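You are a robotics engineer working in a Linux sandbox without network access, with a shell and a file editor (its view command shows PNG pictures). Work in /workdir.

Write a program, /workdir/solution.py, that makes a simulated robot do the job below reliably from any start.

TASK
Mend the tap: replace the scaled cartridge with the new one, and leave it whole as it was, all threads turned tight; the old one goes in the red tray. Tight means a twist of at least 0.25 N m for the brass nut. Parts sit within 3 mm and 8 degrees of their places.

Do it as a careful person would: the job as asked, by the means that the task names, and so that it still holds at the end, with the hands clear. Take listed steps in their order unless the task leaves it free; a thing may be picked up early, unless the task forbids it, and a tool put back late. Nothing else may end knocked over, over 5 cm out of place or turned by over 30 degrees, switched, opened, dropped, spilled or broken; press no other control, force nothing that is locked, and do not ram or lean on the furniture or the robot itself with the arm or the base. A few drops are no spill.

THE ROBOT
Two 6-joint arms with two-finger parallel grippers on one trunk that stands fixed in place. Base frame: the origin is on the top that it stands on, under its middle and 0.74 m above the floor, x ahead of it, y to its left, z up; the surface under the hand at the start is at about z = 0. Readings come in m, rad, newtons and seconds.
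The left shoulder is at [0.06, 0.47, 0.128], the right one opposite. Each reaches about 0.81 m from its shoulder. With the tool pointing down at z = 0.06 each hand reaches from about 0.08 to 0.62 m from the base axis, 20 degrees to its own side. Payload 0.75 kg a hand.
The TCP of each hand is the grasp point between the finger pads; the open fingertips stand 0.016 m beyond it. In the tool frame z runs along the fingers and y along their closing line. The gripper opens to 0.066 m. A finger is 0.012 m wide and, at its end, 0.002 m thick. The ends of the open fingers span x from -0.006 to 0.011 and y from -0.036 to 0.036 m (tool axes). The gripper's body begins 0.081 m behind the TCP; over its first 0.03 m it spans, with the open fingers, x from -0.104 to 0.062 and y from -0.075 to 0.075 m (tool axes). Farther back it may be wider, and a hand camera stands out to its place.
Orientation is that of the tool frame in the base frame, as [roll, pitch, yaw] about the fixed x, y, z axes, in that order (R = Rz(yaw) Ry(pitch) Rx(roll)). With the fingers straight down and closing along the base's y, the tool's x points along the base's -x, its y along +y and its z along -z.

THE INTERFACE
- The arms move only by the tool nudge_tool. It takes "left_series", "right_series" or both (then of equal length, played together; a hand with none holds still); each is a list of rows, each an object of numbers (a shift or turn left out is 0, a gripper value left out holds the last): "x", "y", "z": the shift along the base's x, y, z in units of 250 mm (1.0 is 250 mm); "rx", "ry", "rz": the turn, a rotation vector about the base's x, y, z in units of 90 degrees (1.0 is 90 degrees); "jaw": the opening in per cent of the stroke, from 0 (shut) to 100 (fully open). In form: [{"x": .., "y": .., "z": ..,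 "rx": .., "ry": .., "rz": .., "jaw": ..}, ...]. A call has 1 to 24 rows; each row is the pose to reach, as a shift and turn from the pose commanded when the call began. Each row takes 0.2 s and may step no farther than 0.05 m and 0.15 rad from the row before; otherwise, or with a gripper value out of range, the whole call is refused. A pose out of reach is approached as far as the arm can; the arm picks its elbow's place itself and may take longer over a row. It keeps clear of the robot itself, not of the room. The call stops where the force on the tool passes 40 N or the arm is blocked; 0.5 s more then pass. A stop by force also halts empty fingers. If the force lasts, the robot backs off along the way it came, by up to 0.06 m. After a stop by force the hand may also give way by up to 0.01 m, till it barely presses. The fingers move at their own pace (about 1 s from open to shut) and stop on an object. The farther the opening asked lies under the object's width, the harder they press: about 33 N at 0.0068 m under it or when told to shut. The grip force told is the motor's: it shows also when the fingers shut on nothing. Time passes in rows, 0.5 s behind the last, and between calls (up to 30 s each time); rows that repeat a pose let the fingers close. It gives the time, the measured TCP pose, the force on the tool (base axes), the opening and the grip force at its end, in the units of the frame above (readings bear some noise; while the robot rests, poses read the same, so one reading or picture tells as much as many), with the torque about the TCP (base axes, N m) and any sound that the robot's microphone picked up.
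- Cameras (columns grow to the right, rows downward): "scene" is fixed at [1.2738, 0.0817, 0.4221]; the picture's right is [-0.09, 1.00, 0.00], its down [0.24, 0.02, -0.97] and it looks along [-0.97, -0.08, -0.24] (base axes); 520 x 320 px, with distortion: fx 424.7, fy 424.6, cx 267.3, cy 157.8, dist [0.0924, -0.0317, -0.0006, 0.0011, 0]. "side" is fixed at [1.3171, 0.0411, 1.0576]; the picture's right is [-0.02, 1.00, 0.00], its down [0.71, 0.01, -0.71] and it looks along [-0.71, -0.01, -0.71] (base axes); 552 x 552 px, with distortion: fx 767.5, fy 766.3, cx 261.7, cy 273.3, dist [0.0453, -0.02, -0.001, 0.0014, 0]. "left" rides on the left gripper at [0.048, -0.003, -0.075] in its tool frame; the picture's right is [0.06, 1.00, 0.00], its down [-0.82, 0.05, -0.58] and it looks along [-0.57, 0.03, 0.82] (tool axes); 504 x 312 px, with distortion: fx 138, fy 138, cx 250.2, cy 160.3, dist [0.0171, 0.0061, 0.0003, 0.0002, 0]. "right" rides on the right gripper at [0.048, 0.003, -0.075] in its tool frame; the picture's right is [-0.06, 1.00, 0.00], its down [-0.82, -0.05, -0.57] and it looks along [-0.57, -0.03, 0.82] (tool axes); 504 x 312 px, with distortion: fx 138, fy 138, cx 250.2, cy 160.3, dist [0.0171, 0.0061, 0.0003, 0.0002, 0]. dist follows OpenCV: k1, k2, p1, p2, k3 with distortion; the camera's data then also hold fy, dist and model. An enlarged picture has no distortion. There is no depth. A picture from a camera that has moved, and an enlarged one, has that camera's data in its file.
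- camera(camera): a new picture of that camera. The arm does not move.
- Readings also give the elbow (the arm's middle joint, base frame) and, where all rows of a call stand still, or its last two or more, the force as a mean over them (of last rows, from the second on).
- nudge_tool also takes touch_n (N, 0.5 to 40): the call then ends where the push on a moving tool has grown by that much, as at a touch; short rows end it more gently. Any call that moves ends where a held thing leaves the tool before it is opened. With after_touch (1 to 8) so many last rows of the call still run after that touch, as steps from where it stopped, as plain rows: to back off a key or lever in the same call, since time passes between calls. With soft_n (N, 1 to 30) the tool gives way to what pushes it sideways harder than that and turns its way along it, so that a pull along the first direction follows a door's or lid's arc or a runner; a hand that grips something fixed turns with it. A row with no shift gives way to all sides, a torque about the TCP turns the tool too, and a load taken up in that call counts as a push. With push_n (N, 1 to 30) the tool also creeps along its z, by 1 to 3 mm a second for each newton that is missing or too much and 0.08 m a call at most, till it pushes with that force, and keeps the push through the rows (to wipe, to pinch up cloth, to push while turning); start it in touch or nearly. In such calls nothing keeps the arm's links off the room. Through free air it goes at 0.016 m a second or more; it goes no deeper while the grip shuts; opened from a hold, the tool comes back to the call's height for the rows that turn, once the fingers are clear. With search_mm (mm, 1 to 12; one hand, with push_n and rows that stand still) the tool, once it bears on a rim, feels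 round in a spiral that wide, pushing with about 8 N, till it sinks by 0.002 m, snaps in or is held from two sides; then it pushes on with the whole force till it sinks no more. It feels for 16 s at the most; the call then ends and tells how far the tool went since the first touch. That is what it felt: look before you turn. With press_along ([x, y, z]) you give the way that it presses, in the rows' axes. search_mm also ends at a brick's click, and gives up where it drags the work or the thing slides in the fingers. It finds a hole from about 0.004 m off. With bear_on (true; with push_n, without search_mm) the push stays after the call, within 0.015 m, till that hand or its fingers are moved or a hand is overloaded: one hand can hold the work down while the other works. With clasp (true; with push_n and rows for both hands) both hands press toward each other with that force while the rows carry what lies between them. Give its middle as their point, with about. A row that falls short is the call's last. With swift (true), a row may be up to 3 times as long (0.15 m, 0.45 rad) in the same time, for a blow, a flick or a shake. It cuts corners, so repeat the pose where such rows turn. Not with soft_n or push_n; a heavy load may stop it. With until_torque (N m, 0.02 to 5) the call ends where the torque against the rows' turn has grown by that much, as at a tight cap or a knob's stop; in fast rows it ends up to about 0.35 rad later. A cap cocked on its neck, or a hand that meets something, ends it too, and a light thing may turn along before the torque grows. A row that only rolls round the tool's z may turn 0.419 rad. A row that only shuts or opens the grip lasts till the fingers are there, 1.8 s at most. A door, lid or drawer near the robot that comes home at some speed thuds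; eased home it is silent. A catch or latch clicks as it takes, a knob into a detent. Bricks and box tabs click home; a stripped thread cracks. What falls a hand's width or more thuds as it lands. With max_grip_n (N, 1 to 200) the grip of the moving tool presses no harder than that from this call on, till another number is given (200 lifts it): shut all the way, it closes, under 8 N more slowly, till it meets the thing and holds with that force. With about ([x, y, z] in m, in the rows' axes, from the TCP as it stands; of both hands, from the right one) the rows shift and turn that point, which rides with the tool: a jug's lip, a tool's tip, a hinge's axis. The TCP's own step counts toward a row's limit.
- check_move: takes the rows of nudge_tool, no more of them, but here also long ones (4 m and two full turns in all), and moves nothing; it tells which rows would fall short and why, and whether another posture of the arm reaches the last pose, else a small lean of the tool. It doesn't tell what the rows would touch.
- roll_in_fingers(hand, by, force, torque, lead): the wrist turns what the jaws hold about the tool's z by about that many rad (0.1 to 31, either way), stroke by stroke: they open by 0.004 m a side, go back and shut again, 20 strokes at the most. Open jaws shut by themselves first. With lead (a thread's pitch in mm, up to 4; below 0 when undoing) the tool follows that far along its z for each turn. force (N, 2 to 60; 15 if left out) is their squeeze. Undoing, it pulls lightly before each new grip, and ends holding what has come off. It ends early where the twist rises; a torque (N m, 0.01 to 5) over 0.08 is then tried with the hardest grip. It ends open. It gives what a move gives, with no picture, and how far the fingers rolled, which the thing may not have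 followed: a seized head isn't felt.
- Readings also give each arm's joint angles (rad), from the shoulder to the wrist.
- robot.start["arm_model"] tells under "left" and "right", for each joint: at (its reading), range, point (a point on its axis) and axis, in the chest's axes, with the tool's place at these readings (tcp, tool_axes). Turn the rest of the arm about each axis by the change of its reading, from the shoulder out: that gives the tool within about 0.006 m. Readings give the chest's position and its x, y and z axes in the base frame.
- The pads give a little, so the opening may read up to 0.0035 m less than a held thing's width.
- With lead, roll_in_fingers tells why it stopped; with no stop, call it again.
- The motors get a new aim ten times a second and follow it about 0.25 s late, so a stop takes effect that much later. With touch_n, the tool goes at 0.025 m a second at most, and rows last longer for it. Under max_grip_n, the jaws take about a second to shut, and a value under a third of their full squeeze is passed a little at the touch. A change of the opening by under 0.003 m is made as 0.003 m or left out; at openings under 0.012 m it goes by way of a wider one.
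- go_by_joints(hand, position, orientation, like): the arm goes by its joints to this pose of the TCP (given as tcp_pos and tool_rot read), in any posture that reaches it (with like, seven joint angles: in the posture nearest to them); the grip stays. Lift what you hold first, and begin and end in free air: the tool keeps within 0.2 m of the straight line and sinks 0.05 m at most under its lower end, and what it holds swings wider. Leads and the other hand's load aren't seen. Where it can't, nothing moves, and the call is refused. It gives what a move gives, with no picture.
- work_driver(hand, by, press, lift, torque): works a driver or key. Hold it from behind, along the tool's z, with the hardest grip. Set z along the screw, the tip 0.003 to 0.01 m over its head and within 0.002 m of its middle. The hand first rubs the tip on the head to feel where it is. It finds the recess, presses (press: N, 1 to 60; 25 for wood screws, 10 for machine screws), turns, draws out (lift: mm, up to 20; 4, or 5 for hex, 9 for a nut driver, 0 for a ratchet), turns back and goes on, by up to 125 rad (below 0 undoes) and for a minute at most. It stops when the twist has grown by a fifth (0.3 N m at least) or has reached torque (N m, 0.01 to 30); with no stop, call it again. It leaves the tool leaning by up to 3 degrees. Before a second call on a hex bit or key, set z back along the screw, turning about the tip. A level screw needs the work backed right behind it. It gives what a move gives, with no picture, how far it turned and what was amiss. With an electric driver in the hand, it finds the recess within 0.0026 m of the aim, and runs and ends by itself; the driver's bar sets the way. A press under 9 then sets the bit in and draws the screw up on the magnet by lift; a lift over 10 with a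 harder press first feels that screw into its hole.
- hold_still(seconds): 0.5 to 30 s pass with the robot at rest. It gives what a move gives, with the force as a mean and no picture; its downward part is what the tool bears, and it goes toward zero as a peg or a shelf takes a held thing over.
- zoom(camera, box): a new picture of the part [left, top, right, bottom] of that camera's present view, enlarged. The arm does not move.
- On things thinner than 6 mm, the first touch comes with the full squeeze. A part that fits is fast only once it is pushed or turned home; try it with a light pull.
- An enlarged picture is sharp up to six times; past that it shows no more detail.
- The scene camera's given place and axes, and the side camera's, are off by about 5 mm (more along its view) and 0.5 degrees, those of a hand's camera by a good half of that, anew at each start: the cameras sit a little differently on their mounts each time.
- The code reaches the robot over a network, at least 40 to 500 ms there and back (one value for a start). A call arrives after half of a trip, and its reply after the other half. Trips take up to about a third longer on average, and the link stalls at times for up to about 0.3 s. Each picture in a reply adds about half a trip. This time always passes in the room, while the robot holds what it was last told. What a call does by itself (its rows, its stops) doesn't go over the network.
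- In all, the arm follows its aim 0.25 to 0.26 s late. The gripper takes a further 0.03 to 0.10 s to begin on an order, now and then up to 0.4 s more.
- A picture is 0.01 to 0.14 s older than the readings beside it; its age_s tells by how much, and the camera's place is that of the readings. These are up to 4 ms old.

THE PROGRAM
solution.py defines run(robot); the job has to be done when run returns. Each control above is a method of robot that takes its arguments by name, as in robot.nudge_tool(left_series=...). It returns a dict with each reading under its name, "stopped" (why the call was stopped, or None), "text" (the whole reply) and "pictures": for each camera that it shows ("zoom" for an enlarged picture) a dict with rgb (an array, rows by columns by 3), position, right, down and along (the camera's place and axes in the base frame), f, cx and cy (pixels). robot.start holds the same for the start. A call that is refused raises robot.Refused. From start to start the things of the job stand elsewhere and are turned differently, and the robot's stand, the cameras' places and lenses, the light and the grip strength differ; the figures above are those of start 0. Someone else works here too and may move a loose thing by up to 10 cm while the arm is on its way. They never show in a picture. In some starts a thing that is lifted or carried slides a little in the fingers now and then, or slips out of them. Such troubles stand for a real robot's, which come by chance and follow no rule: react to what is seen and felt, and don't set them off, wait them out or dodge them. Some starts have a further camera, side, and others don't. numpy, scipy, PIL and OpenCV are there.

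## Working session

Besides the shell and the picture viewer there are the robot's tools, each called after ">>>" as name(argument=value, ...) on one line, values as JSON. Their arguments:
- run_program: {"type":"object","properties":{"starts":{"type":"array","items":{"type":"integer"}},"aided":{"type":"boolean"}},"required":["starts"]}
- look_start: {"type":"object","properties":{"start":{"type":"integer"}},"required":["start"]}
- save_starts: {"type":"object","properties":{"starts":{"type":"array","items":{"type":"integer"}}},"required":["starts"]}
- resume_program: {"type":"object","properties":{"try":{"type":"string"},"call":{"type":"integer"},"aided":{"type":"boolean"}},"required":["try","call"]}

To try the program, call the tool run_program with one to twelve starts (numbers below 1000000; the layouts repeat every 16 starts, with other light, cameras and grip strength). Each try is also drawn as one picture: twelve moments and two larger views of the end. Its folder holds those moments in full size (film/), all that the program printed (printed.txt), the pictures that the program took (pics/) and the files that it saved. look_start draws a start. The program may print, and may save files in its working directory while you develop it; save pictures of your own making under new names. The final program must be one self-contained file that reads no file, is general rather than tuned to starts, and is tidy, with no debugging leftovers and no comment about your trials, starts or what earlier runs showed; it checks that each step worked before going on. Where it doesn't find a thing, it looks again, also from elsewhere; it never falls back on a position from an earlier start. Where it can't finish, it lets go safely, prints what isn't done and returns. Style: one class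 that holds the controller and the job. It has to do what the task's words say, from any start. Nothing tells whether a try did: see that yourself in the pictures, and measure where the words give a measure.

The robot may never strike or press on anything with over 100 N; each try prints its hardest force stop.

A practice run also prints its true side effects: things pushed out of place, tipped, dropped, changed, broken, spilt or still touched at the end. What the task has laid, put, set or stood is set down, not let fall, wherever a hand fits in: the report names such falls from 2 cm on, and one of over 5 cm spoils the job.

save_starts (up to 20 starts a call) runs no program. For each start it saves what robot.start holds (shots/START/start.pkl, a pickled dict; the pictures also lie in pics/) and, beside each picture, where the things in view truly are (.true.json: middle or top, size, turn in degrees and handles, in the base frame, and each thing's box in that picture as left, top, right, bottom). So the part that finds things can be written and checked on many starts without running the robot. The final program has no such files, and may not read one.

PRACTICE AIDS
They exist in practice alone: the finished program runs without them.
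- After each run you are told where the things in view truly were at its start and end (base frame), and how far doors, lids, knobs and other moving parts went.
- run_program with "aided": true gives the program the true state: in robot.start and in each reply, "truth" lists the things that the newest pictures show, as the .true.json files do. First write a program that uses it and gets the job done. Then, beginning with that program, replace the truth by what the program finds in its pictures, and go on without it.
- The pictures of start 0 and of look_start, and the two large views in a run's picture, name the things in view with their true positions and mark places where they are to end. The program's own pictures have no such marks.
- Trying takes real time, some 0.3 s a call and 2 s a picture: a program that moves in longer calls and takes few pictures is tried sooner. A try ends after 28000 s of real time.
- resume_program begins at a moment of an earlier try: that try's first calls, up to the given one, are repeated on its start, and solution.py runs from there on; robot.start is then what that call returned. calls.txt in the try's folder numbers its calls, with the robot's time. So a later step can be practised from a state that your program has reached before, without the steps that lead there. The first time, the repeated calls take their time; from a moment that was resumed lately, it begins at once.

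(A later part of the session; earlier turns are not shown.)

View /workdir/dev/x1.png

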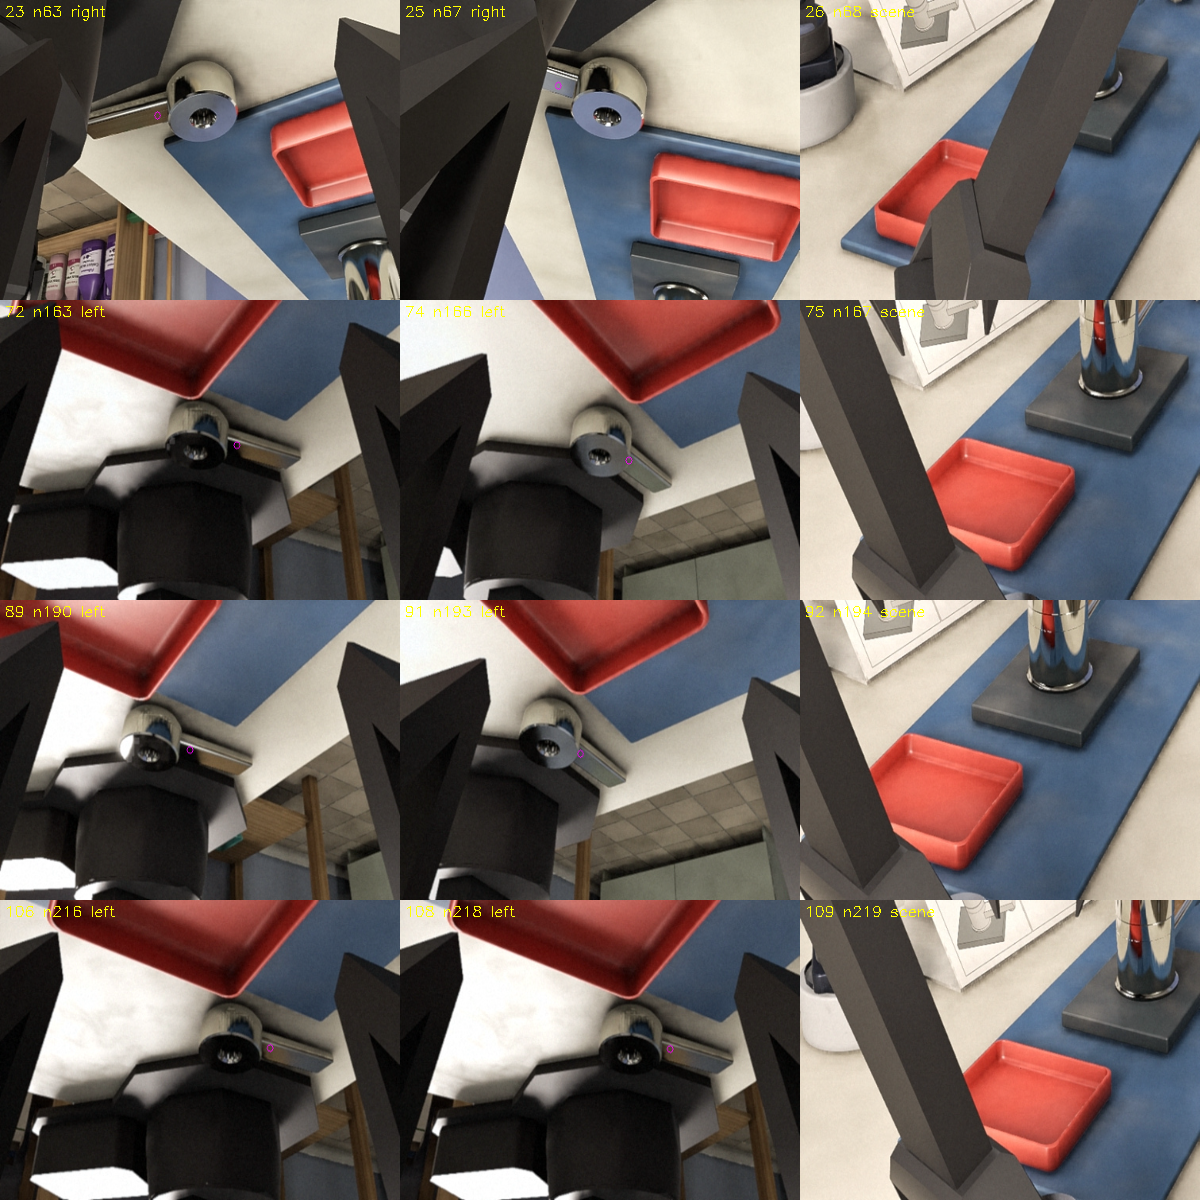

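```bash
cd /workdir; cat src/2_vision.py
```

```text
# ---- Pictures: dicts with rgb, the camera's pose T, its lens and what has been worked out. ----

def project(pic, P):
    return through_lens(pic, put(inv(pic["T"]), P))


def through_lens(pic, Q):
    z = np.maximum(Q[..., 2], 1e-4)
    x, y = Q[..., 0] / z, Q[..., 1] / z
    if pic["dist"].any():
        k1, k2, p1, p2, k3 = pic["dist"]
        r = np.minimum(x * x + y * y, pic["field"])
        g = 1 + r * (k1 + r * (k2 + r * k3))
        x, y = x * g + 2 * p1 * x * y + p2 * (r + 2 * x * x), y * g + p1 * (r + 2 * y * y) + 2 * p2 * x * y
    return np.stack([x, y], -1) * pic["f"] + pic["c"]


def on_level(pic, uv, z):
    """Where the rays through these pixels meet the height z."""
    seen = (np.asarray(uv, float) - pic["c"]) / pic["f"]
    xy = cv2.undistortPoints(seen.reshape(-1, 1, 2), np.eye(3), pic["dist"]).reshape(-1, 2)
    way, eye = vector(*xy.T, 1) @ pic["T"][:3, :3].T, pic["T"][:3, 3]
    return eye + way * ((z - eye[2]) / way[:, 2].clip(None, -1e-3))[:, None]


def sample(image, uv, how=cv2.INTER_LINEAR):
    uv = uv.astype(np.float32)
    return cv2.remap(image, uv[..., 0], uv[..., 1], how, borderMode=cv2.BORDER_REPLICATE)


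def inside(pic, uv, margin=1):
    return ((uv > margin) & (uv < np.array(pic["rgb"].shape[1::-1]) - 1 - margin)).all(-1)


def paint(mask, pic, P):
    """Marks the hull of the points in the mask."""
    P = P[put(inv(pic["T"]), P)[:, 2] > 0.002]
    if len(P) > 2:
        cv2.fillConvexPoly(mask, cv2.convexHull(project(pic, P).clip(-3000, 3000).round().astype(np.int32)), 1)


def blueness(logs):
    return logs[..., 2] - logs[..., 0]


def redness(logs):
    return logs[..., 0] - logs[..., 1]


def vivid(pic):
    """The picture with its blues doubled against its pale parts: sheen and warm light wash out the mat."""
    rgb, logs = pic["rgb"].copy(), np.log(pic["rgb"] + 20)
    light = logs.mean(-1) * (rgb.max(-1) < 250)
    cast = np.median(blueness(logs)[light >= np.percentile(light, 75)])
    rgb[..., 2] = (np.exp(logs[..., 0] + 2 * (blueness(logs) - cast)) - 20).clip(0)
    return dict(pic, rgb=rgb)


def ramp(value, none, full):
    return ((value - none) / (full - none)).clip(0, 1)


# ---- The edges of the mat, the tap's plate and the tray tell the cameras where they are. ----

def box_edges(name, eye):
    """Points on a box's outline as seen from the eye: place, direction, outward, radius, side."""
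    long, wide, foot, top, r, step = BOXES[name]
    rows = []
    for side, out in enumerate(circle(1, 0, 4)):
        half, run = (wide / 2, long) if side % 2 else (long / 2, wide)
        along = np.cross(UP, out)
        z = foot + r if eye @ out > half else top - r
        for s in np.linspace(0.01 - run / 2, run / 2 - 0.01, int(run / step)):
            rows.append(np.r_[out * (half - r) + along * s + z * UP, along, out, r, side])
    return np.array(rows)


def limb(E, T, eye):
    """Where the view grazes the rounded edges E of a box at T; their directions; outward."""
    P, along, out = put(T, E[:, :3]), E[:, 3:6] @ T[:3, :3].T, E[:, 6:9] @ T[:3, :3].T
    across = unit(np.cross(along, P - eye))
    across *= np.where(dot(across, out) < 0, -1, 1)[:, None]
    return P + across * E[:, 9:10], along, across


def edge_score(name, a, b):
    """How much the log colours a inside and b outside look like that box's edge."""
    brighter = (b - a).mean(-1)
    if name == "mat":
        return np.minimum(blueness(a - b) - 0.2, brighter) * (redness(b) < 0.3) * (blueness(a) > 0.25)
    if name == "plate":
        return (blueness(b - a) - 0.12) * (redness(a) < 0.15) * (brighter > -0.3) * (blueness(b) > 0.3)
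    return (redness(a - b) - 0.3) * (redness(a) > 0.3)


def find_edges(pic, name, T, reach, mask):
    """Seeks the box's outline within reach pixels: the points found, their pixels and normals,
    and how many were in view."""
    E = box_edges(name, put(inv(T), pic["T"][:3, 3]))
    P, along, across = limb(E, T, pic["T"][:3, 3])
    at = project(pic, P)
    along = unit(project(pic, P + 1e-4 * along) - at)
    normal = along[:, ::-1] * [1, -1]
    normal *= np.sign(dot(normal, project(pic, P + 1e-4 * across) - at))[:, None]
    s = np.arange(-reach - 4, reach + 4.01, 0.5)
    uv = at[:, None] + s[:, None] * normal[:, None]
    colour = sum(sample(pic["rgb"], uv + k * along[:, None]) for k in (-1, 0, 1)) / 3
    free = inside(pic, uv) & (put(inv(pic["T"]), P)[:, 2:] > 0.01) & (sample(mask, uv, cv2.INTER_NEAREST) == 0)
    free = free & np.roll(free, 5, 1) & np.roll(free, -5, 1) & (np.abs(s) <= reach)
    logs = gaussian_filter1d(np.log(colour + 12), 1.2, axis=1)
    score = edge_score(name, np.roll(logs, 5, 1), np.roll(logs, -5, 1)) * free * (1 - 0.5 * (s / reach) ** 2).clip(0)
    i, j = np.arange(len(E)), score.argmax(1)
    found = score[i, j] > 0.05
    j = j.clip(8, len(s) - 9)
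    near = colour[i[:, None], j[:, None] + np.arange(-8, 9)]
    change = np.array([-1.0, 0, 1]) if name == "plate" else (near[:, -3:].mean(1) - near[:, :3].mean(1))[:, None]
    slope = gaussian_filter1d(dot(near, change), 1.3, axis=1, order=1, mode="nearest")
    k = slope[:, 1:-1].argmax(1) + 1
    before, peak, after = slope[i, k - 1], slope[i, k], slope[i, k + 1]
    fine = (0.5 * (before - after) / np.minimum(before - 2 * peak + after, -1e-9)).clip(-1, 1)
    at = at + (s[j] + 0.5 * (k - 8 + fine))[:, None] * normal
    return E[found], at[found], normal[found], int(free[:, len(s) // 2].sum())


def edge_errors(pic, T, E, at, normal):
    """How far the outline lies from the edges found (pixels), and how that changes as the box moves."""
    P = limb(E, T, pic["T"][:3, 3])[0]
    expected = project(pic, P)
    rate = np.stack([dot(project(pic, P + 1e-5 * way) - expected, normal) / 1e-5 for way in np.eye(3)], 1)
    return dot(expected - at, normal), np.hstack([rate, np.cross(P, rate)])


# ---- Things are found by their looks: points on their edges and on their coloured faces. ----

EDGE, SKEW, BLUE, VIVID, RED, BRASS, DARK, PALE = range(8)


def layers(pic, blur):
    """Per pixel: the direction of an edge (as a doubled angle) and how far it is of each colour."""
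    if "layers" not in pic:
        logs = cv2.GaussianBlur(np.log(pic["rgb"] + 20), (0, 0), 0.8)
        dy, dx = np.gradient(logs, axis=(0, 1))
        xx, yy, xy = (cv2.GaussianBlur(dot(a, b), (0, 0), 0.7) for a, b in ((dx, dx), (dy, dy), (dx, dy)))
        strength = xx + yy + 0.04 ** 2
        blue, red, light = blueness(logs), redness(logs), logs.mean(-1)
        pic["layers"] = {0: np.stack([
            (xx - yy) / strength, 2 * xy / strength, ramp(blue, 0.25, 0.5), ramp(logs[..., 2] - logs[..., 1], 0.28, 0.42),
            ramp(red, 0.3, 0.6), ramp(-blue, 0.2, 0.5) * ramp(red, 0.55, 0.35), ramp(light, 4.1, 3.7),
            ramp(light, 4.3, 4.8) * ramp(np.abs(blue), 0.45, 0.25)], -1).astype(np.float32)}
    if blur not in pic["layers"]:
        pic["layers"][blur] = cv2.GaussianBlur(pic["layers"][0], (0, 0), blur)
    return pic["layers"][blur]


def marks(P, layer, weight, along=UP, faces=(UP, UP), cone=0.0):
    """Rows of a look: place, direction, two faces of which one must face the eye within a cone (its
    cosine), layer and weight (below 0: anything but that colour)."""
    columns = [np.broadcast_to(v, P.shape) for v in (P, along, *faces)]
    return np.hstack(columns + [np.tile([cone, layer, weight / len(P)], (len(P), 1))])


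def slanted(slope, n):
    """Directions all round, rising by that angle."""
    return circle(np.cos(slope), np.sin(slope), n)


def rim(r, z, weight, slopes=(0, 1.57), cone=0.0, n=24):
    """A round edge between two faces whose normals rise by these angles."""
    return marks(circle(r, z, n), EDGE, weight, np.cross(UP, circle(1, 0, n)), [slanted(a, n) for a in slopes], cone)


def curve(profile, weight, n=32):
    """A smooth round face (r, z, slope), which shows as an edge where the view grazes it; it has no direction."""
    return np.vstack([marks(circle(r, z, n), EDGE, 8 * weight / len(profile), 0, [slanted(a, n)] * 2) for r, z, a in profile])


def wall(r, foot, top, weight):
    return curve([(r, z, 0) for z in np.linspace(foot, top, 4)], weight)


def ridge(a, b, weight, faces=(UP, UP), n=6):
    return marks(np.linspace(a, b, n), EDGE, weight, unit(np.subtract(b, a)), faces)


def bar(T, half, weight, n):
    """The long edges of a box at T, and those of its far end."""
    x, y, z = T[:3, :3].T * np.array(half)[:, None]
    rows = []
    for a, b in ((y, z), (z, -y), (-y, -z), (-z, y)):
        rows += [ridge(T[:3, 3] + a + b - 0.8 * x, T[:3, 3] + a + b + 0.8 * x, weight, unit(np.array([a, b])), n),
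                 ridge(T[:3, 3] + x + a - 0.6 * b, T[:3, 3] + x + a + 0.6 * b, weight * length(b) / half[0], unit(np.array([a, x])), 3)]
    return np.vstack(rows)


def face(layer, r, z, weight, slope=1.57, n=12):
    return marks(circle(r, z, n), layer, weight, faces=[slanted(slope, n)] * 2, cone=0.15)


def speck(at, layer, r=0.0026):
    rows = np.vstack([rim(r, 0, 0.25, (1.57, 1.57), 0.2, 8), face(layer, r / 2, 0, 0.15, n=4)])
    rows[:, :3] += at
    return rows


def off_handle(rows):
    """The marks on that side of the lever's hub which its handle doesn't cover."""
    return rows[rows[:, 0] < 0.01]


def cartridge_look(body):
    return [rim(0.0119, 0.0412, 1), rim(0.012, 0.0345, 0.6, (0.6, 0.6), 0.5), rim(0.017, 0.0346, 1),
            rim(0.0172, 0.0046, 0.5, (0, -1.57)), rim(0.0174, 0.0076, 0.4, (0, 0)), rim(0.0174, 0.0112, 0.4, (0, 0)),
            wall(0.0175, 0.013, 0.032, 0.6), bar(pose(rot([0, -TURN / 4, 0]), 0.0523 * UP), [0.009, 0.0045, 0.0045], 0.2, 4),
            face(body, 0.015, 0.035, 0.4), face(body, 0.0175, 0.022, 1.5, 0)]


def on_leaflet(*spots):
    """Points given by how far they lie along the leaflet (m) and up it (0 to 1)."""
    return np.array([[x + 0.004, -0.003, 0] + up * LEAFLET_SLOPE for x, up in spots])


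LOOKS = {name: np.vstack(rows) for name, rows in {
    "work place": [marks(grid([-0.22, -0.1, 0.1, 0.16, 0.25], [-0.1, -0.07, 0.09], [MAT_TOP]), BLUE, 1),
                   marks(grid(np.linspace(-0.22, 0.25, 8), [-0.135, 0.125], [0]), BLUE, -0.7),
                   marks(grid([-0.255, 0.285], [-0.09, 0, 0.08], [0]), BLUE, -0.4),
                   marks(grid([-0.21, -0.175, -0.14], [-0.02, 0.025, 0.07], [0.025]), RED, 1),
                   marks(grid([-0.055, 0.055], [-0.04, 0.04], [PLATE_TOP]), BLUE, -0.3)],
    "tray": [marks(grid([-0.04, 0, 0.04], [-0.05, 0, 0.05], [0.025]), RED, 1),
             marks(grid([-0.058, 0.058], [-0.05, 0, 0.05], [0.025]), RED, -0.3),
             marks(grid([-0.04, 0, 0.04], [-0.068, 0.068], [0.025]), RED, -0.3)],
    "plate": [marks(grid([-0.06, 0, 0.06], [-0.046, 0.046], [PLATE_TOP]), BLUE, -1),
              marks(grid([-0.06, 0, 0.06], [-0.046, 0.046], [PLATE_TOP]), RED, -0.3),
              marks(grid([-0.082, 0.082], [-0.045, -0.03, 0.03, 0.045], [MAT_TOP]), BLUE, 0.5),
              marks(grid([-0.06, -0.03, 0.03, 0.06], [-0.067, 0.067], [MAT_TOP]), BLUE, 0.5)],
    "leaflet": [marks(on_leaflet(*grid([0.062, 0.074], [0.14, 0.23, 0.32]), *grid([0.1, 0.14], [0.13, 0.33]), (-0.076, 0.17),
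                                 (-0.04, 0.1), (-0.02, 0.085), (-0.06, 0.2), (-0.18, 0.615), (-0.15, 0.575)), DARK, 1),
                marks(on_leaflet(*grid(np.linspace(-0.13, 0.19, 6), [0.03, 0.95]), *grid([0.04, -0.09], [0.25, 0.33]),
                                 (0.17, 0.12), (0.17, 0.34), (-0.13, 0.72), (0.1, 0.7), (0, 0.7)), PALE, 1),
                marks(on_leaflet((0.034, 0.71), (0.05, 0.68), (0.067, 0.71)), BRASS, 0.3),
                *[ridge(*on_leaflet(a, b), 0.2) for a, b in (((0.054, 0.13), (0.054, 0.33)), ((0.06, 0.11), (0.145, 0.11)),
                                                             ((0.06, 0.352), (0.145, 0.352)))],
                *[ridge(*on_leaflet(a, b), 0.35, n=12) for a, b in (((-0.2, 1), (0.2, 1)), ((-0.2, 0), (0.2, 0)),
                                                                    ((-0.212, 0.35), (-0.212, 1)), ((0.208, 0.3), (0.208, 1)))]],
    "lever": [rim(0.0197, 0.025, 0.9, (0.6, 1.57)), rim(0.023, 0.02, 0.4, (0, 0.6)), off_handle(wall(0.023, 0.002, 0.018, 0.3)),
              rim(0.0227, 0.001, 0.9, (0, -1.57)), rim(0.009, 0, 0.6, (-1.57, -1.57), 0.2),
              bar(pose(rot([0, -0.143, 0]), [0.059, 0, 0.0265]), [0.036, 0.0099, 0.003], 0.5, 10),
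              speck([0.008, 0.006, 0.025], RED), speck([0.008, -0.006, 0.025], VIVID)],
    "dome": [rim(0.014, 0.032, 1, (1.57, 1.57), 0.1), rim(0.028, 0.024, 0.7, (0, 0.3)), wall(0.028, 0.002, 0.022, 0.5),
             curve([(0.02 + 0.008 * np.cos(a), 0.023 + 0.008 * np.sin(a), a) for a in (0.25, 0.55, 0.85, 1.15)], 0.6),
             rim(0.028, 0, 1, (0, -1.57)), rim(0.0265, 0, 0.6, (-1.57, -1.57), 0.2),
             rim(0.0138, 0.0288, 0.7, (-1.83, -1.83), 0.78)],
    "nut": [rim(0.0127, 0.02, 1, (1.57, 1.57), 0.1), rim(0.024, 0.02, 1), wall(0.025, 0.003, 0.017, 0.4), rim(0.0247, 0, 1, (0, -1.57)),
            rim(0.0222, 0, 0.6, (-1.57, -1.57), 0.2), rim(0.0127, 0.0165, 0.8, (-1.9, -1.9), 0.68),
            face(BRASS, 0.018, 0.02, 0.6), face(BRASS, 0.023, 0, 0.6, -1.57), face(BRASS, 0.025, 0.01, 0.5, 0)],
    OLD: cartridge_look(BRASS),
    NEW: cartridge_look(VIVID) + [face(PALE, 0.009, 0.042, 0.4), face(RED, 0.0177, 0.009, 0.5, 0)],
}.items()}


def visible(look, eyes):
    """How much each mark of a look counts for eyes at these places in its frame."""
    P = look[:, :3]
    far = np.sqrt(dot(eyes, eyes)[:, None] - 2 * eyes @ P.T + dot(P, P))
    facing = np.maximum(*[eyes @ n.T - dot(n, P) for n in (look[:, 6:9], look[:, 9:12])]) / far
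    smooth = ~look[:, 3:6].any(1)
    return np.where(smooth, 1.6 - 10 * np.abs(facing), 8 * (facing - look[:, 12])).clip(0, 1) * np.abs(look[:, 14])


def likeness(pic, look, poses, blur=0):
    """How well the picture shows a thing of that look at each pose: 0 for chance, 1 at best. It is
    lower where less than the picture's least share of the thing would show."""
    if len(poses) > 600:
        return np.concatenate([likeness(pic, look, part, blur) for part in np.array_split(poses, len(poses) // 500 + 1)])
    look, T = look.astype(np.float32), (inv(pic["T"]) @ poses).astype(np.float32)
    weights = visible(look, -dot(np.swapaxes(T[:, :3, :3], 1, 2), T[:, None, :3, 3]))
    i, j = np.nonzero(weights)
    smooth, layer = ~look[:, 3:6].any(1), look[j, 13].astype(int)
    Q = (T[:, :3, :3] @ look[:, :3].T + T[:, :3, 3:])[i, :, j]
    A = (T[:, :3, :3] @ np.where(smooth[:, None], look[:, 6:9], look[:, 3:6]).T)[i, :, j]
    nx, ny = np.where(smooth[j], A.T[:2], np.cross(Q, A).T[:2])
    uv = through_lens(pic, Q)
    seen = inside(pic, uv)
    u, v = (uv + 0.5).astype(int).T * seen
    weight, maps = weights[i, j] * seen * (pic["mask"][v, u] == 0), layers(pic, blur)
    value = maps[v, u, layer]
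    value = np.where(layer == EDGE, (value * (nx * nx - ny * ny) + maps[v, u, SKEW] * 2 * nx * ny) / (nx * nx + ny * ny + 1e-12), value)
    value = np.where(look[j, 14] < 0, 1 - value, value)
    total, shown = (np.bincount(i, w, len(poses)) for w in (weight * value, weight))
    return total / np.maximum(shown, pic["least"] * weights.sum(1) + 1e-9)


def rating(pics, look, poses, within):
    """The likeness over several pictures, blurred so that a pose may be off by about so much."""
    far = [np.median(length(poses[:, :3, 3] - pic["T"][:3, 3])) for pic in pics]
    return np.mean([likeness(pic, look, poses, round(min(0.5 * within * pic["f"][0] / d, 8)))
                    for pic, d in zip(pics, far)], 0)


def seek(pics, look, T, steps, counts, pivot=np.zeros(3), axes=np.eye(3), doubt=0.01, tries=2):
    """Seeks a thing so many steps either way from the pose T: three shifts along the axes and three turns
    about them, round its pivot. Going far costs doubt. Gives the fits as (likeness, pose), the best first."""
    random, free = np.random.default_rng(0), np.flatnonzero(steps)
    scale = (np.kron(np.eye(2), axes) * steps)[:, free]

    def merit(x, within):
        return rating(pics, look, jolted(T, pivot, x @ scale.T), within * steps[0]) - doubt * np.log1p(dot(x, x))

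    seeds = grid(*[np.arange(-counts[k], counts[k] + 1) for k in free])
    score, fits = merit(seeds, 1), []
    for _ in range(tries):
        x, cov = seeds[score.argmax()], 0.5 * np.eye(len(free))
        score[length(seeds - x) < 2.5] = -1
        for _ in range(9):
            tried = random.multivariate_normal(x, cov, 160)
            best = tried[np.argsort(-merit(tried, np.sqrt(cov[0, 0])))[:16]]
            cov = 0.15 * cov + 0.85 * (best - x).T @ (best - x) / len(best)
            x = best.mean(0)
        fits.append((merit(x[None], 0)[0], jolted(T, pivot, scale @ x)))
    return sorted(fits, key=lambda fit: -fit[0])


def climb(pics, look, poses, pivot):
    """The pose that fits best, bred from the best of many by ever smaller jolts."""
    random, step = np.random.default_rng(0), 0.003
    poses = poses[np.argsort(-rating(pics, look, poses, 0.004))[:1500]]
    while step > 0.0006:
        jolts = random.normal(size=(len(poses), 6000 // len(poses) + 2, 6)) * np.repeat([0.7 * step, 25 * step], 3)
        jolts[:, 0] = 0
        brood = jolted(poses[:, None], pivot, jolts)
        score = rating(pics, look, brood.reshape(-1, 4, 4), step).reshape(len(poses), -1)
        best = np.argsort(-score.max(1))[:len(poses) * 2 // 5 + 1]
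        poses, step = brood[best, score.argmax(1)[best]], 0.78 * step
    return poses[0]


def clutter(pic, P, mask):
    """For a sheet of points 3 mm apart: how full of edges in all directions the unmasked picture is
    around each, as it is at a part but not at a straight edge; and how much of it shows there."""
    dy, dx = np.gradient(cv2.GaussianBlur(np.log(pic["rgb"] + 20), (0, 0), 0.7), axis=(0, 1))
    xx, yy, xy = dot(dx, dx), dot(dy, dy), dot(dx, dy)
    strength = xx + yy + 0.15 ** 2
    maps = np.stack([xx + yy, xx - yy, 2 * xy, strength], -1) * ((mask == 0) / strength)[..., None]
    uv = project(pic, P)
    shown = inside(pic, uv) & (put(inv(pic["T"]), P)[..., 2] > 0.02)
    disc = cv2.getStructuringElement(cv2.MORPH_ELLIPSE, (19, 19))
    sheet = cv2.filter2D(sample(cv2.GaussianBlur(maps, (0, 0), 1), uv) * shown[..., None], -1, disc / disc.sum())
    return sheet[..., 0] - length(sheet[..., 1:3]), sheet[..., 3]
```

```bash
cd /workdir; sed -n 1,112p src/5_see.py; grep -n "def " src/3_arm.py src/4_plan.py
```

```text
    # ---- Seeing ----

    @staticmethod
    def given_pose(shot):
        return rigid([shot["right"], shot["down"], shot["along"]], shot["position"])

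    def picture(self, camera, shot):
        rgb = np.asarray(shot["rgb"], np.float32)
        f, c = np.array([shot["f"], shot.get("fy", shot["f"])]), np.array([shot["cx"], shot["cy"]]) - 0.5
        pic = dict(camera=camera, rgb=rgb, f=f, c=c, dist=np.array(shot.get("dist", np.zeros(5)), float), least=0.8,
                   field=1.3 * ((np.maximum(c, rgb.shape[1::-1] - c) / f) ** 2).sum(), given=self.given_pose(shot))
        if camera in self.arms:
            pic.update(q=self.joints(camera), opening=self.now[camera + "_gripper_width"])
        self.place_camera(pic, self.state)
        pic["mask"] = self.hidden(pic, [])
        return pic

    def look(self, camera):
        return self.picture(camera, self.call("camera", camera=camera)["pictures"][camera])

    def close_up(self, camera, point, radius):
        """An enlarged picture of what lies within that radius of the point."""
        wide = self.picture(camera, self.shots[camera])
        size = np.array(wide["rgb"].shape[1::-1])
        uv = project(wide, point + radius * np.vstack([np.eye(3), -np.eye(3)]))
        half = size * np.clip((np.ptp(uv, axis=0) / size).max(), 0.18, 1) / 2
        middle = ((uv.min(0) + uv.max(0)) / 2).clip(half, size - half)
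        box = np.r_[middle - half, middle + half].round().astype(int).tolist()
        return self.picture(camera, self.call("zoom", camera=camera, box=box)["pictures"]["zoom"])

    def place_camera(self, pic, state):
        """Sets the picture's camera pose by that state; gives how it moves with the state."""
        camera, moves = pic["camera"], np.zeros((6, STATES))
        if camera in self.arms:
            tool, points, axes = self.forward(camera, pic["q"] + state[AT[camera]])
            eye = state[AT[camera + " eye"]]
            pic["tool"] = nudged(tool, state[AT["jitter"]])
            pic["T"] = pic["tool"] @ self.mount[camera] @ pose(rot(eye[3:]), eye[:3])
            moves[:, AT[camera]] = np.vstack([np.cross(points, axes).T, axes.T])
            moves[:, AT[camera + " eye"]] = twists(pic["T"])
            moves[:, AT["jitter"]] = twists(pose(p=tool[:3, 3]))
        else:
            pic["T"] = pic["given"] @ pose(rot(state[AT[camera]][3:]), state[AT[camera]][:3])
            moves[:, AT[camera]] = twists(pic["T"])
        return moves

    def hidden(self, pic, names):
        """A mask of what the fingers and these things cover."""
        mask = np.zeros(pic["rgb"].shape[:2], np.uint8)
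        for name in names:
            for solid in SOLIDS[name]:
                paint(mask, pic, put(self.pose_of(name), outline(solid)))
        if "tool" in pic:
            for side in (-1, 1):
                paint(mask, pic, put(pic["tool"], (FINGER + [0, pic["opening"] / 2, 0]) * [1, side, 1]))
        return mask

    def register(self, pic, reaches=(10, 5, 3)):
        """Corrects the state by the boxes' edges in a picture, sought within so many pixels in turn.
        Gives, for each box, how many edge points agree and how many were in view."""
        camera, before, cov = pic["camera"], self.state, self.cov.copy()
        cov[AT["jitter"], AT["jitter"]] = np.diag(SPREADS["jitter"]) ** 2
        if camera in self.arms:
            moved = np.abs(pic["q"] - self.last_joints[camera])[:5].sum()
            cov[AT[camera], AT[camera]] += np.eye(6) * 0.002 ** 2 * moved
            self.last_joints[camera] = pic["q"]
        tall = self.things(but=BOXES) + [self.held] * bool(self.held)
        state, agreed = before.copy(), {}
        for reach in reaches:
            self.place_camera(pic, state)
            mask = cv2.dilate(self.hidden(pic, tall), np.ones((5, 5)))
            edges = {box: find_edges(pic, box, flat(*state[AT[box]]), reach, mask) for box in BOXES}
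            for spread in np.maximum(reach / np.array([3, 6, 9]) - 0.3, 0.4):
                moves = self.place_camera(pic, state)
                H, b = np.zeros((STATES, STATES)), np.zeros(STATES)
                for box, (E, at, normal, in_view) in edges.items():
                    agreed[box] = 0, in_view
                    if len(E) < 6:
                        continue
                    T, side = flat(*state[AT[box]]), E[:, 10].astype(int)
                    error, rate = edge_errors(pic, T, E, at, normal)
                    J = -rate @ moves
                    J[:, AT[box]] += rate @ twists(pose(p=T[:3, 3]))[:, [0, 1, 5]]
                    shared = np.bincount(side)[side] * (0.18 if box == "tray" else 0.03)
                    weight = 1 / (1 + (error / (1.5 * spread)) ** 2) / (spread ** 2 + shared)
                    H += J.T @ (J * weight[:, None])
                    b += J.T @ (weight * (J @ (state - before) - error))
                    agreed[box] = int((np.abs(error) < 1).sum()), in_view
                after = np.linalg.solve(np.eye(STATES) + cov @ H, cov)
                state = before + after @ b
        state[AT["jitter"]] = after[AT["jitter"], :] = after[:, AT["jitter"]] = 0
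        self.believe(state, (after + after.T) / 2, [pic])
        return agreed

    def believe(self, state, cov, pics=()):
        """Takes on a state, and places these pictures by it. Loose things keep their places by the mat."""
        carried = flat(*state[AT["mat"]]) @ inv(self.where("mat"))
        self.loose = {name: carried @ T for name, T in self.loose.items()}
        self.state, self.cov, self.leaflet = state, cov, carried @ self.leaflet
        for pic in pics:
            self.place_camera(pic, state)

    def doubt(self, box, shift, turn):
        """Allows that a box may have moved by about so much."""
        self.cov[AT[box], AT[box]] += np.diag([shift, shift, turn]) ** 2

    def see(self):
        """A new picture from the hand in use, by which the hand finds where it is."""
        pic = self.look(self.hand)
        for box, (agreed, in_view) in self.register(pic).items():
            if box in LOOKS and agreed < 0.3 * in_view - 6:
src/3_arm.py:6:    def __init__(self, robot):
src/3_arm.py:23:    def call(self, control, **args):
src/3_arm.py:37:    def arm_geometry(self, hand):
src/3_arm.py:45:    def shoulder(self, hand):
src/3_arm.py:48:    def forward(self, hand, q):
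src/3_arm.py:58:    def inverse(self, hand, goal, q):
src/3_arm.py:71:    def read_pose(self, hand):
src/3_arm.py:74:    def joints(self, hand):
src/3_arm.py:80:    def tool(self):
src/3_arm.py:84:    def opening(self):
src/3_arm.py:87:    def joints_for(self, goal, near):
src/3_arm.py:97:    def nudge(self, steps, jaw=None, **how):
src/3_arm.py:118:    def set_jaw(self, opening):
src/3_arm.py:121:    def slack(self, q):
src/3_arm.py:125:    def resting_aim(self):
src/3_arm.py:130:    def tie(self):
src/3_arm.py:139:    def follow(self, path, jaw=None, touching=False):
src/3_arm.py:167:    def move(self, goal, step=0.015, touching=False):
src/3_arm.py:176:    def relax(self):
src/3_arm.py:179:    def settle(self, goal):
src/3_arm.py:187:    def bear_down(self, force):
src/3_arm.py:195:    def roll(self):
src/3_arm.py:200:    def spin(self, angle, step=0.4, **how):
src/3_arm.py:206:    def eased(self, T, room=0.002):
src/3_arm.py:213:    def raised(self, T, z):
src/3_arm.py:220:    def hover(self, T, z, width):
src/3_arm.py:231:    def travel(self, goal, jaw=None):
src/3_arm.py:248:    def route(self, q, goal):
src/3_arm.py:266:    def shaft(self, T, level, q):
src/3_arm.py:275:    def use(self, hand):
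src/3_arm.py:283:    def drawn_in(self, heading):
src/3_arm.py:287:    def stand_aside(self):
src/4_plan.py:4:    def where(self, box):
src/4_plan.py:7:    def seat(self, name):
src/4_plan.py:10:    def pose_of(self, name):
src/4_plan.py:17:    def middle_of(self, name):
src/4_plan.py:20:    def top_of(self, name):
src/4_plan.py:23:    def things(self, but=()):
src/4_plan.py:27:    def bearing(self, hand, P):
src/4_plan.py:30:    def lose(self, name):
src/4_plan.py:40:    def floor(self, P):
src/4_plan.py:48:    def landed(self, name, poses):
src/4_plan.py:53:    def stands(self, name):
src/4_plan.py:58:    def clearance(self, P, but=(), overhang=False):
src/4_plan.py:75:    def room_around(self, name, poses, overhang=False):
src/4_plan.py:78:    def posture(self, hand, tools):
src/4_plan.py:95:    def arm_room(self, hand, tools):
src/4_plan.py:105:    def off_floor(self, tools, opening):
src/4_plan.py:110:    def ease(self, hand, tools, opening=JAW, but=(), overhang=False):
src/4_plan.py:123:    def passage(self, tools):
src/4_plan.py:132:    def free_places(self, name, attitude, step=0.01):
src/4_plan.py:142:    def resting(self, name, attitude, spots):
src/4_plan.py:147:    def berths(self, name):
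src/4_plan.py:162:    def ease_after(self, name, poses):
src/4_plan.py:181:    def sag(name, T, tools):
src/4_plan.py:185:    def crowding(self, name, poses):
src/4_plan.py:199:    def spun(name, targets, tool):
src/4_plan.py:205:    def best_target(self, hand, name, grasp, targets, cost=0.0):
src/4_plan.py:212:    def best_grasp(self, hand, name, source, ways, targets, cost=0.0):
src/4_plan.py:233:    def entries(self, name):
src/4_plan.py:242:    def way_to_tap(self, name):
src/4_plan.py:248:    def way_to_berth(self, name, hands, source, ways):
src/4_plan.py:261:    def berth(self):
src/4_plan.py:270:    def way_out(self, name):
```

```bash
cd /workdir; sed -n 1,125p src/4_plan.py
```

```text
    # ---- Where things are, and where there is room ----

    def where(self, box):
        return flat(*self.state[AT[box]])

    def seat(self, name):
        return lifted(self.where("plate"), PARTS[name].seat)

    def pose_of(self, name):
        if name == self.held:
            return self.tool() @ self.hold
        if name in PARTS:
            return self.seat(name) @ self.on_tap[name] if name in self.on_tap else self.loose[name]
        return self.where("tray" if name == "tray" else "plate")

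    def middle_of(self, name):
        return put(self.pose_of(name), PARTS[name].middle)

    def top_of(self, name):
        return put(self.pose_of(name), shape(name))[:, 2].max()

    def things(self, but=()):
        """The names of everything that stands on the table."""
        return [name for name in ["plate", "body", "spout", "tray", *self.on_tap, *self.loose] if name not in but]

    def bearing(self, hand, P):
        return np.arctan2(P[..., 1] - self.shoulder(hand)[1], P[..., 0] - self.shoulder(hand)[0])

    def lose(self, name):
        """Notes that the place of a part isn't known any more."""
        self.lost[name] = self.middle_of(name)
        self.loose.pop(name, None)
        self.on_tap.pop(name, None)
        self.held = None
        if name == NEW:
            self.wrong_yaw = None
        return name

    def floor(self, P):
        """The height of what a thing stands on at these places."""
        z = np.zeros(P.shape[:-1])
        for box, top in (("mat", MAT_TOP), ("plate", PLATE_TOP), ("tray", TRAY_FLOOR)):
            there = np.abs(put(inv(self.where(box)), P))
            z = np.where((there[..., 0] < BOXES[box][0] / 2) & (there[..., 1] < BOXES[box][1] / 2), top, z)
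        return z

    def landed(self, name, poses):
        """These poses of a part, brought to the height at which it touches the floor."""
        P = put(poses, shape(name)[::2])
        return lifted(poses, (self.floor(P) - P[..., 2]).max(-1))

    def stands(self, name):
        """Whether a loose part stands upright on the mat or the table."""
        T = self.loose[name]
        return T[2, 2] > 0.99 and T[2, 3] < MAT_TOP + 0.006 and self.floor(T[:3, 3]) <= MAT_TOP

    def clearance(self, P, but=(), overhang=False):
        """How far the points keep off the things, the leaflet and the robot's trunk, up to 0.04 m."""
        Q = put(inv(self.leaflet), P) - LEAFLET_SLOPE
        ups = unit(np.array([LEAFLET_SLOPE, LEAFLET_PROP]))
        outs = np.cross([[1, 0, 0], [-1, 0, 0]], ups)
        across = np.where((Q @ ups[0] > 0) & (Q @ ups[1] > 0), np.hypot(Q[..., 1], Q[..., 2]), np.maximum(Q @ outs[0], Q @ outs[1]))
        leaflet = np.maximum(across, np.abs(Q[..., 0]) - LEAFLET_WIDTH / 2 - 0.005) - 0.004
        x, y, z = np.moveaxis(P, -1, 0)
        least = np.minimum(leaflet, np.hypot(x, y) - 0.055).clip(None, 0.04)
        for name in self.things(but):
            T = self.pose_of(name)
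            low, high = put(T, shape(name)).min(0) - 0.04, put(T, shape(name)).max(0) + 0.04
            near = (x > low[0]) & (x < high[0]) & (y > low[1]) & (y < high[1]) & (z < high[2])
            Q = put(inv(T), P[near])
            least[near] = np.min([least[near]] + [distance(solid, Q, overhang or T[2, 2] < 0.9) for solid in SOLIDS[name]], 0)
        return least

    def room_around(self, name, poses, overhang=False):
        return self.clearance(put(poses, shape(name)[::2]), [name], overhang).min(-1)

    def posture(self, hand, tools):
        """For tool poses: the elbow, the wrist, its roll, and a margin that is above 0 where the arm has reach
        to spare, the elbow doesn't stick out behind and the wrist is bent downward, neither too little nor too much."""
        wrist = tools[..., :3, 3] - WRIST * tools[..., :3, 2]
        span = length(wrist - self.shoulder(hand))
        way = unit(wrist - self.shoulder(hand))
        along = (UPPER_ARM ** 2 - FOREARM ** 2 + span ** 2) / (2 * span)
        out = np.sqrt((UPPER_ARM ** 2 - along ** 2).clip(0))
        elbow = self.shoulder(hand) + way * along[..., None] + unit(UP - way * way[..., 2:]) * out[..., None]
        forearm = unit(wrist - elbow)
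        hinge = np.cross(forearm, tools[..., :3, 2])
        bend = np.arccos(dot(forearm, tools[..., :3, 2]).clip(-1, 1))
        roll = np.arctan2(dot(hinge, tools[..., :3, 0]), dot(hinge, tools[..., :3, 1]))
        downward = dot(hinge, unit(np.cross(UP, way)))
        ahead = dot(elbow - self.shoulder(hand), unit(way * [1, 1, 0]))
        return elbow, wrist, roll, np.min([0.6 - span, span - 0.18, 0.12 + ahead, 0.2 * (2.17 - bend), 0.2 * (downward - 0.2)], 0)

    def arm_room(self, hand, tools):
        """Above 0 where the arm has reach to spare and its links keep off the things. The upper arm is cranked upward."""
        elbow, wrist, _, spare = self.posture(hand, tools)
        shoulder = self.shoulder(hand)
        way = elbow - shoulder
        crank = shoulder + 0.72 * way + 0.044 * unit(np.cross(np.cross(way, UP), way))
        links = [np.linspace(a, b, 8, axis=1) for a, b in (((crank + shoulder) / 2, crank), (crank, elbow), (elbow, wrist))]
        room = self.clearance(np.hstack(links)).min(1) - self.arm_radius
        return np.min([0.5 * spare - 0.003, 0.7 * room, 2 * room], 0)

    def off_floor(self, tools, opening):
        """Above 0 where the hand keeps off the floor: the fingertips barely, the rest well."""
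        P = put(tools, hand_points(opening))
        return (P[..., 2] - self.floor(P) + 0.1 * hand_points(opening)[:, 2]).min(-1) - 0.001

    def ease(self, hand, tools, opening=JAW, but=(), overhang=False):
        """Above 0 for tool poses that the hand can take; the higher, the roomier and plainer."""
        _, _, roll, spare = self.posture(hand, tools)
        lean = np.arccos(-tools[..., 2, 2].clip(-1, 1))
        margin = np.minimum(spare, 0.1 * np.minimum(ROLL_LIMIT - np.abs(roll), 1.15 - lean))
        for room in (lambda T: self.arm_room(hand, T),
                     lambda T: np.where(self.off_floor(T, opening) > 0, 1, -0.01),
                     lambda T: self.clearance(put(T, hand_points(opening)), but, overhang).min(1) - 0.003):
            able = margin > -0.005
            margin[able] = np.minimum(margin[able], room(tools[able]))
        effort = 0.005 * lean + 0.0004 * np.abs(roll) + 0.003 * np.abs(tools[..., 2, 1])
        return np.where(margin > 0, np.minimum(margin, 0.01) + 0.01 - effort, margin)

    def passage(self, tools):
        """Above 0 if the hand and what it holds pass well clear of everything along these poses."""
        P = put(tools, np.vstack([hand_points(JAW)] + ([put(self.hold, shape(self.held))] if self.held else [])))
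```

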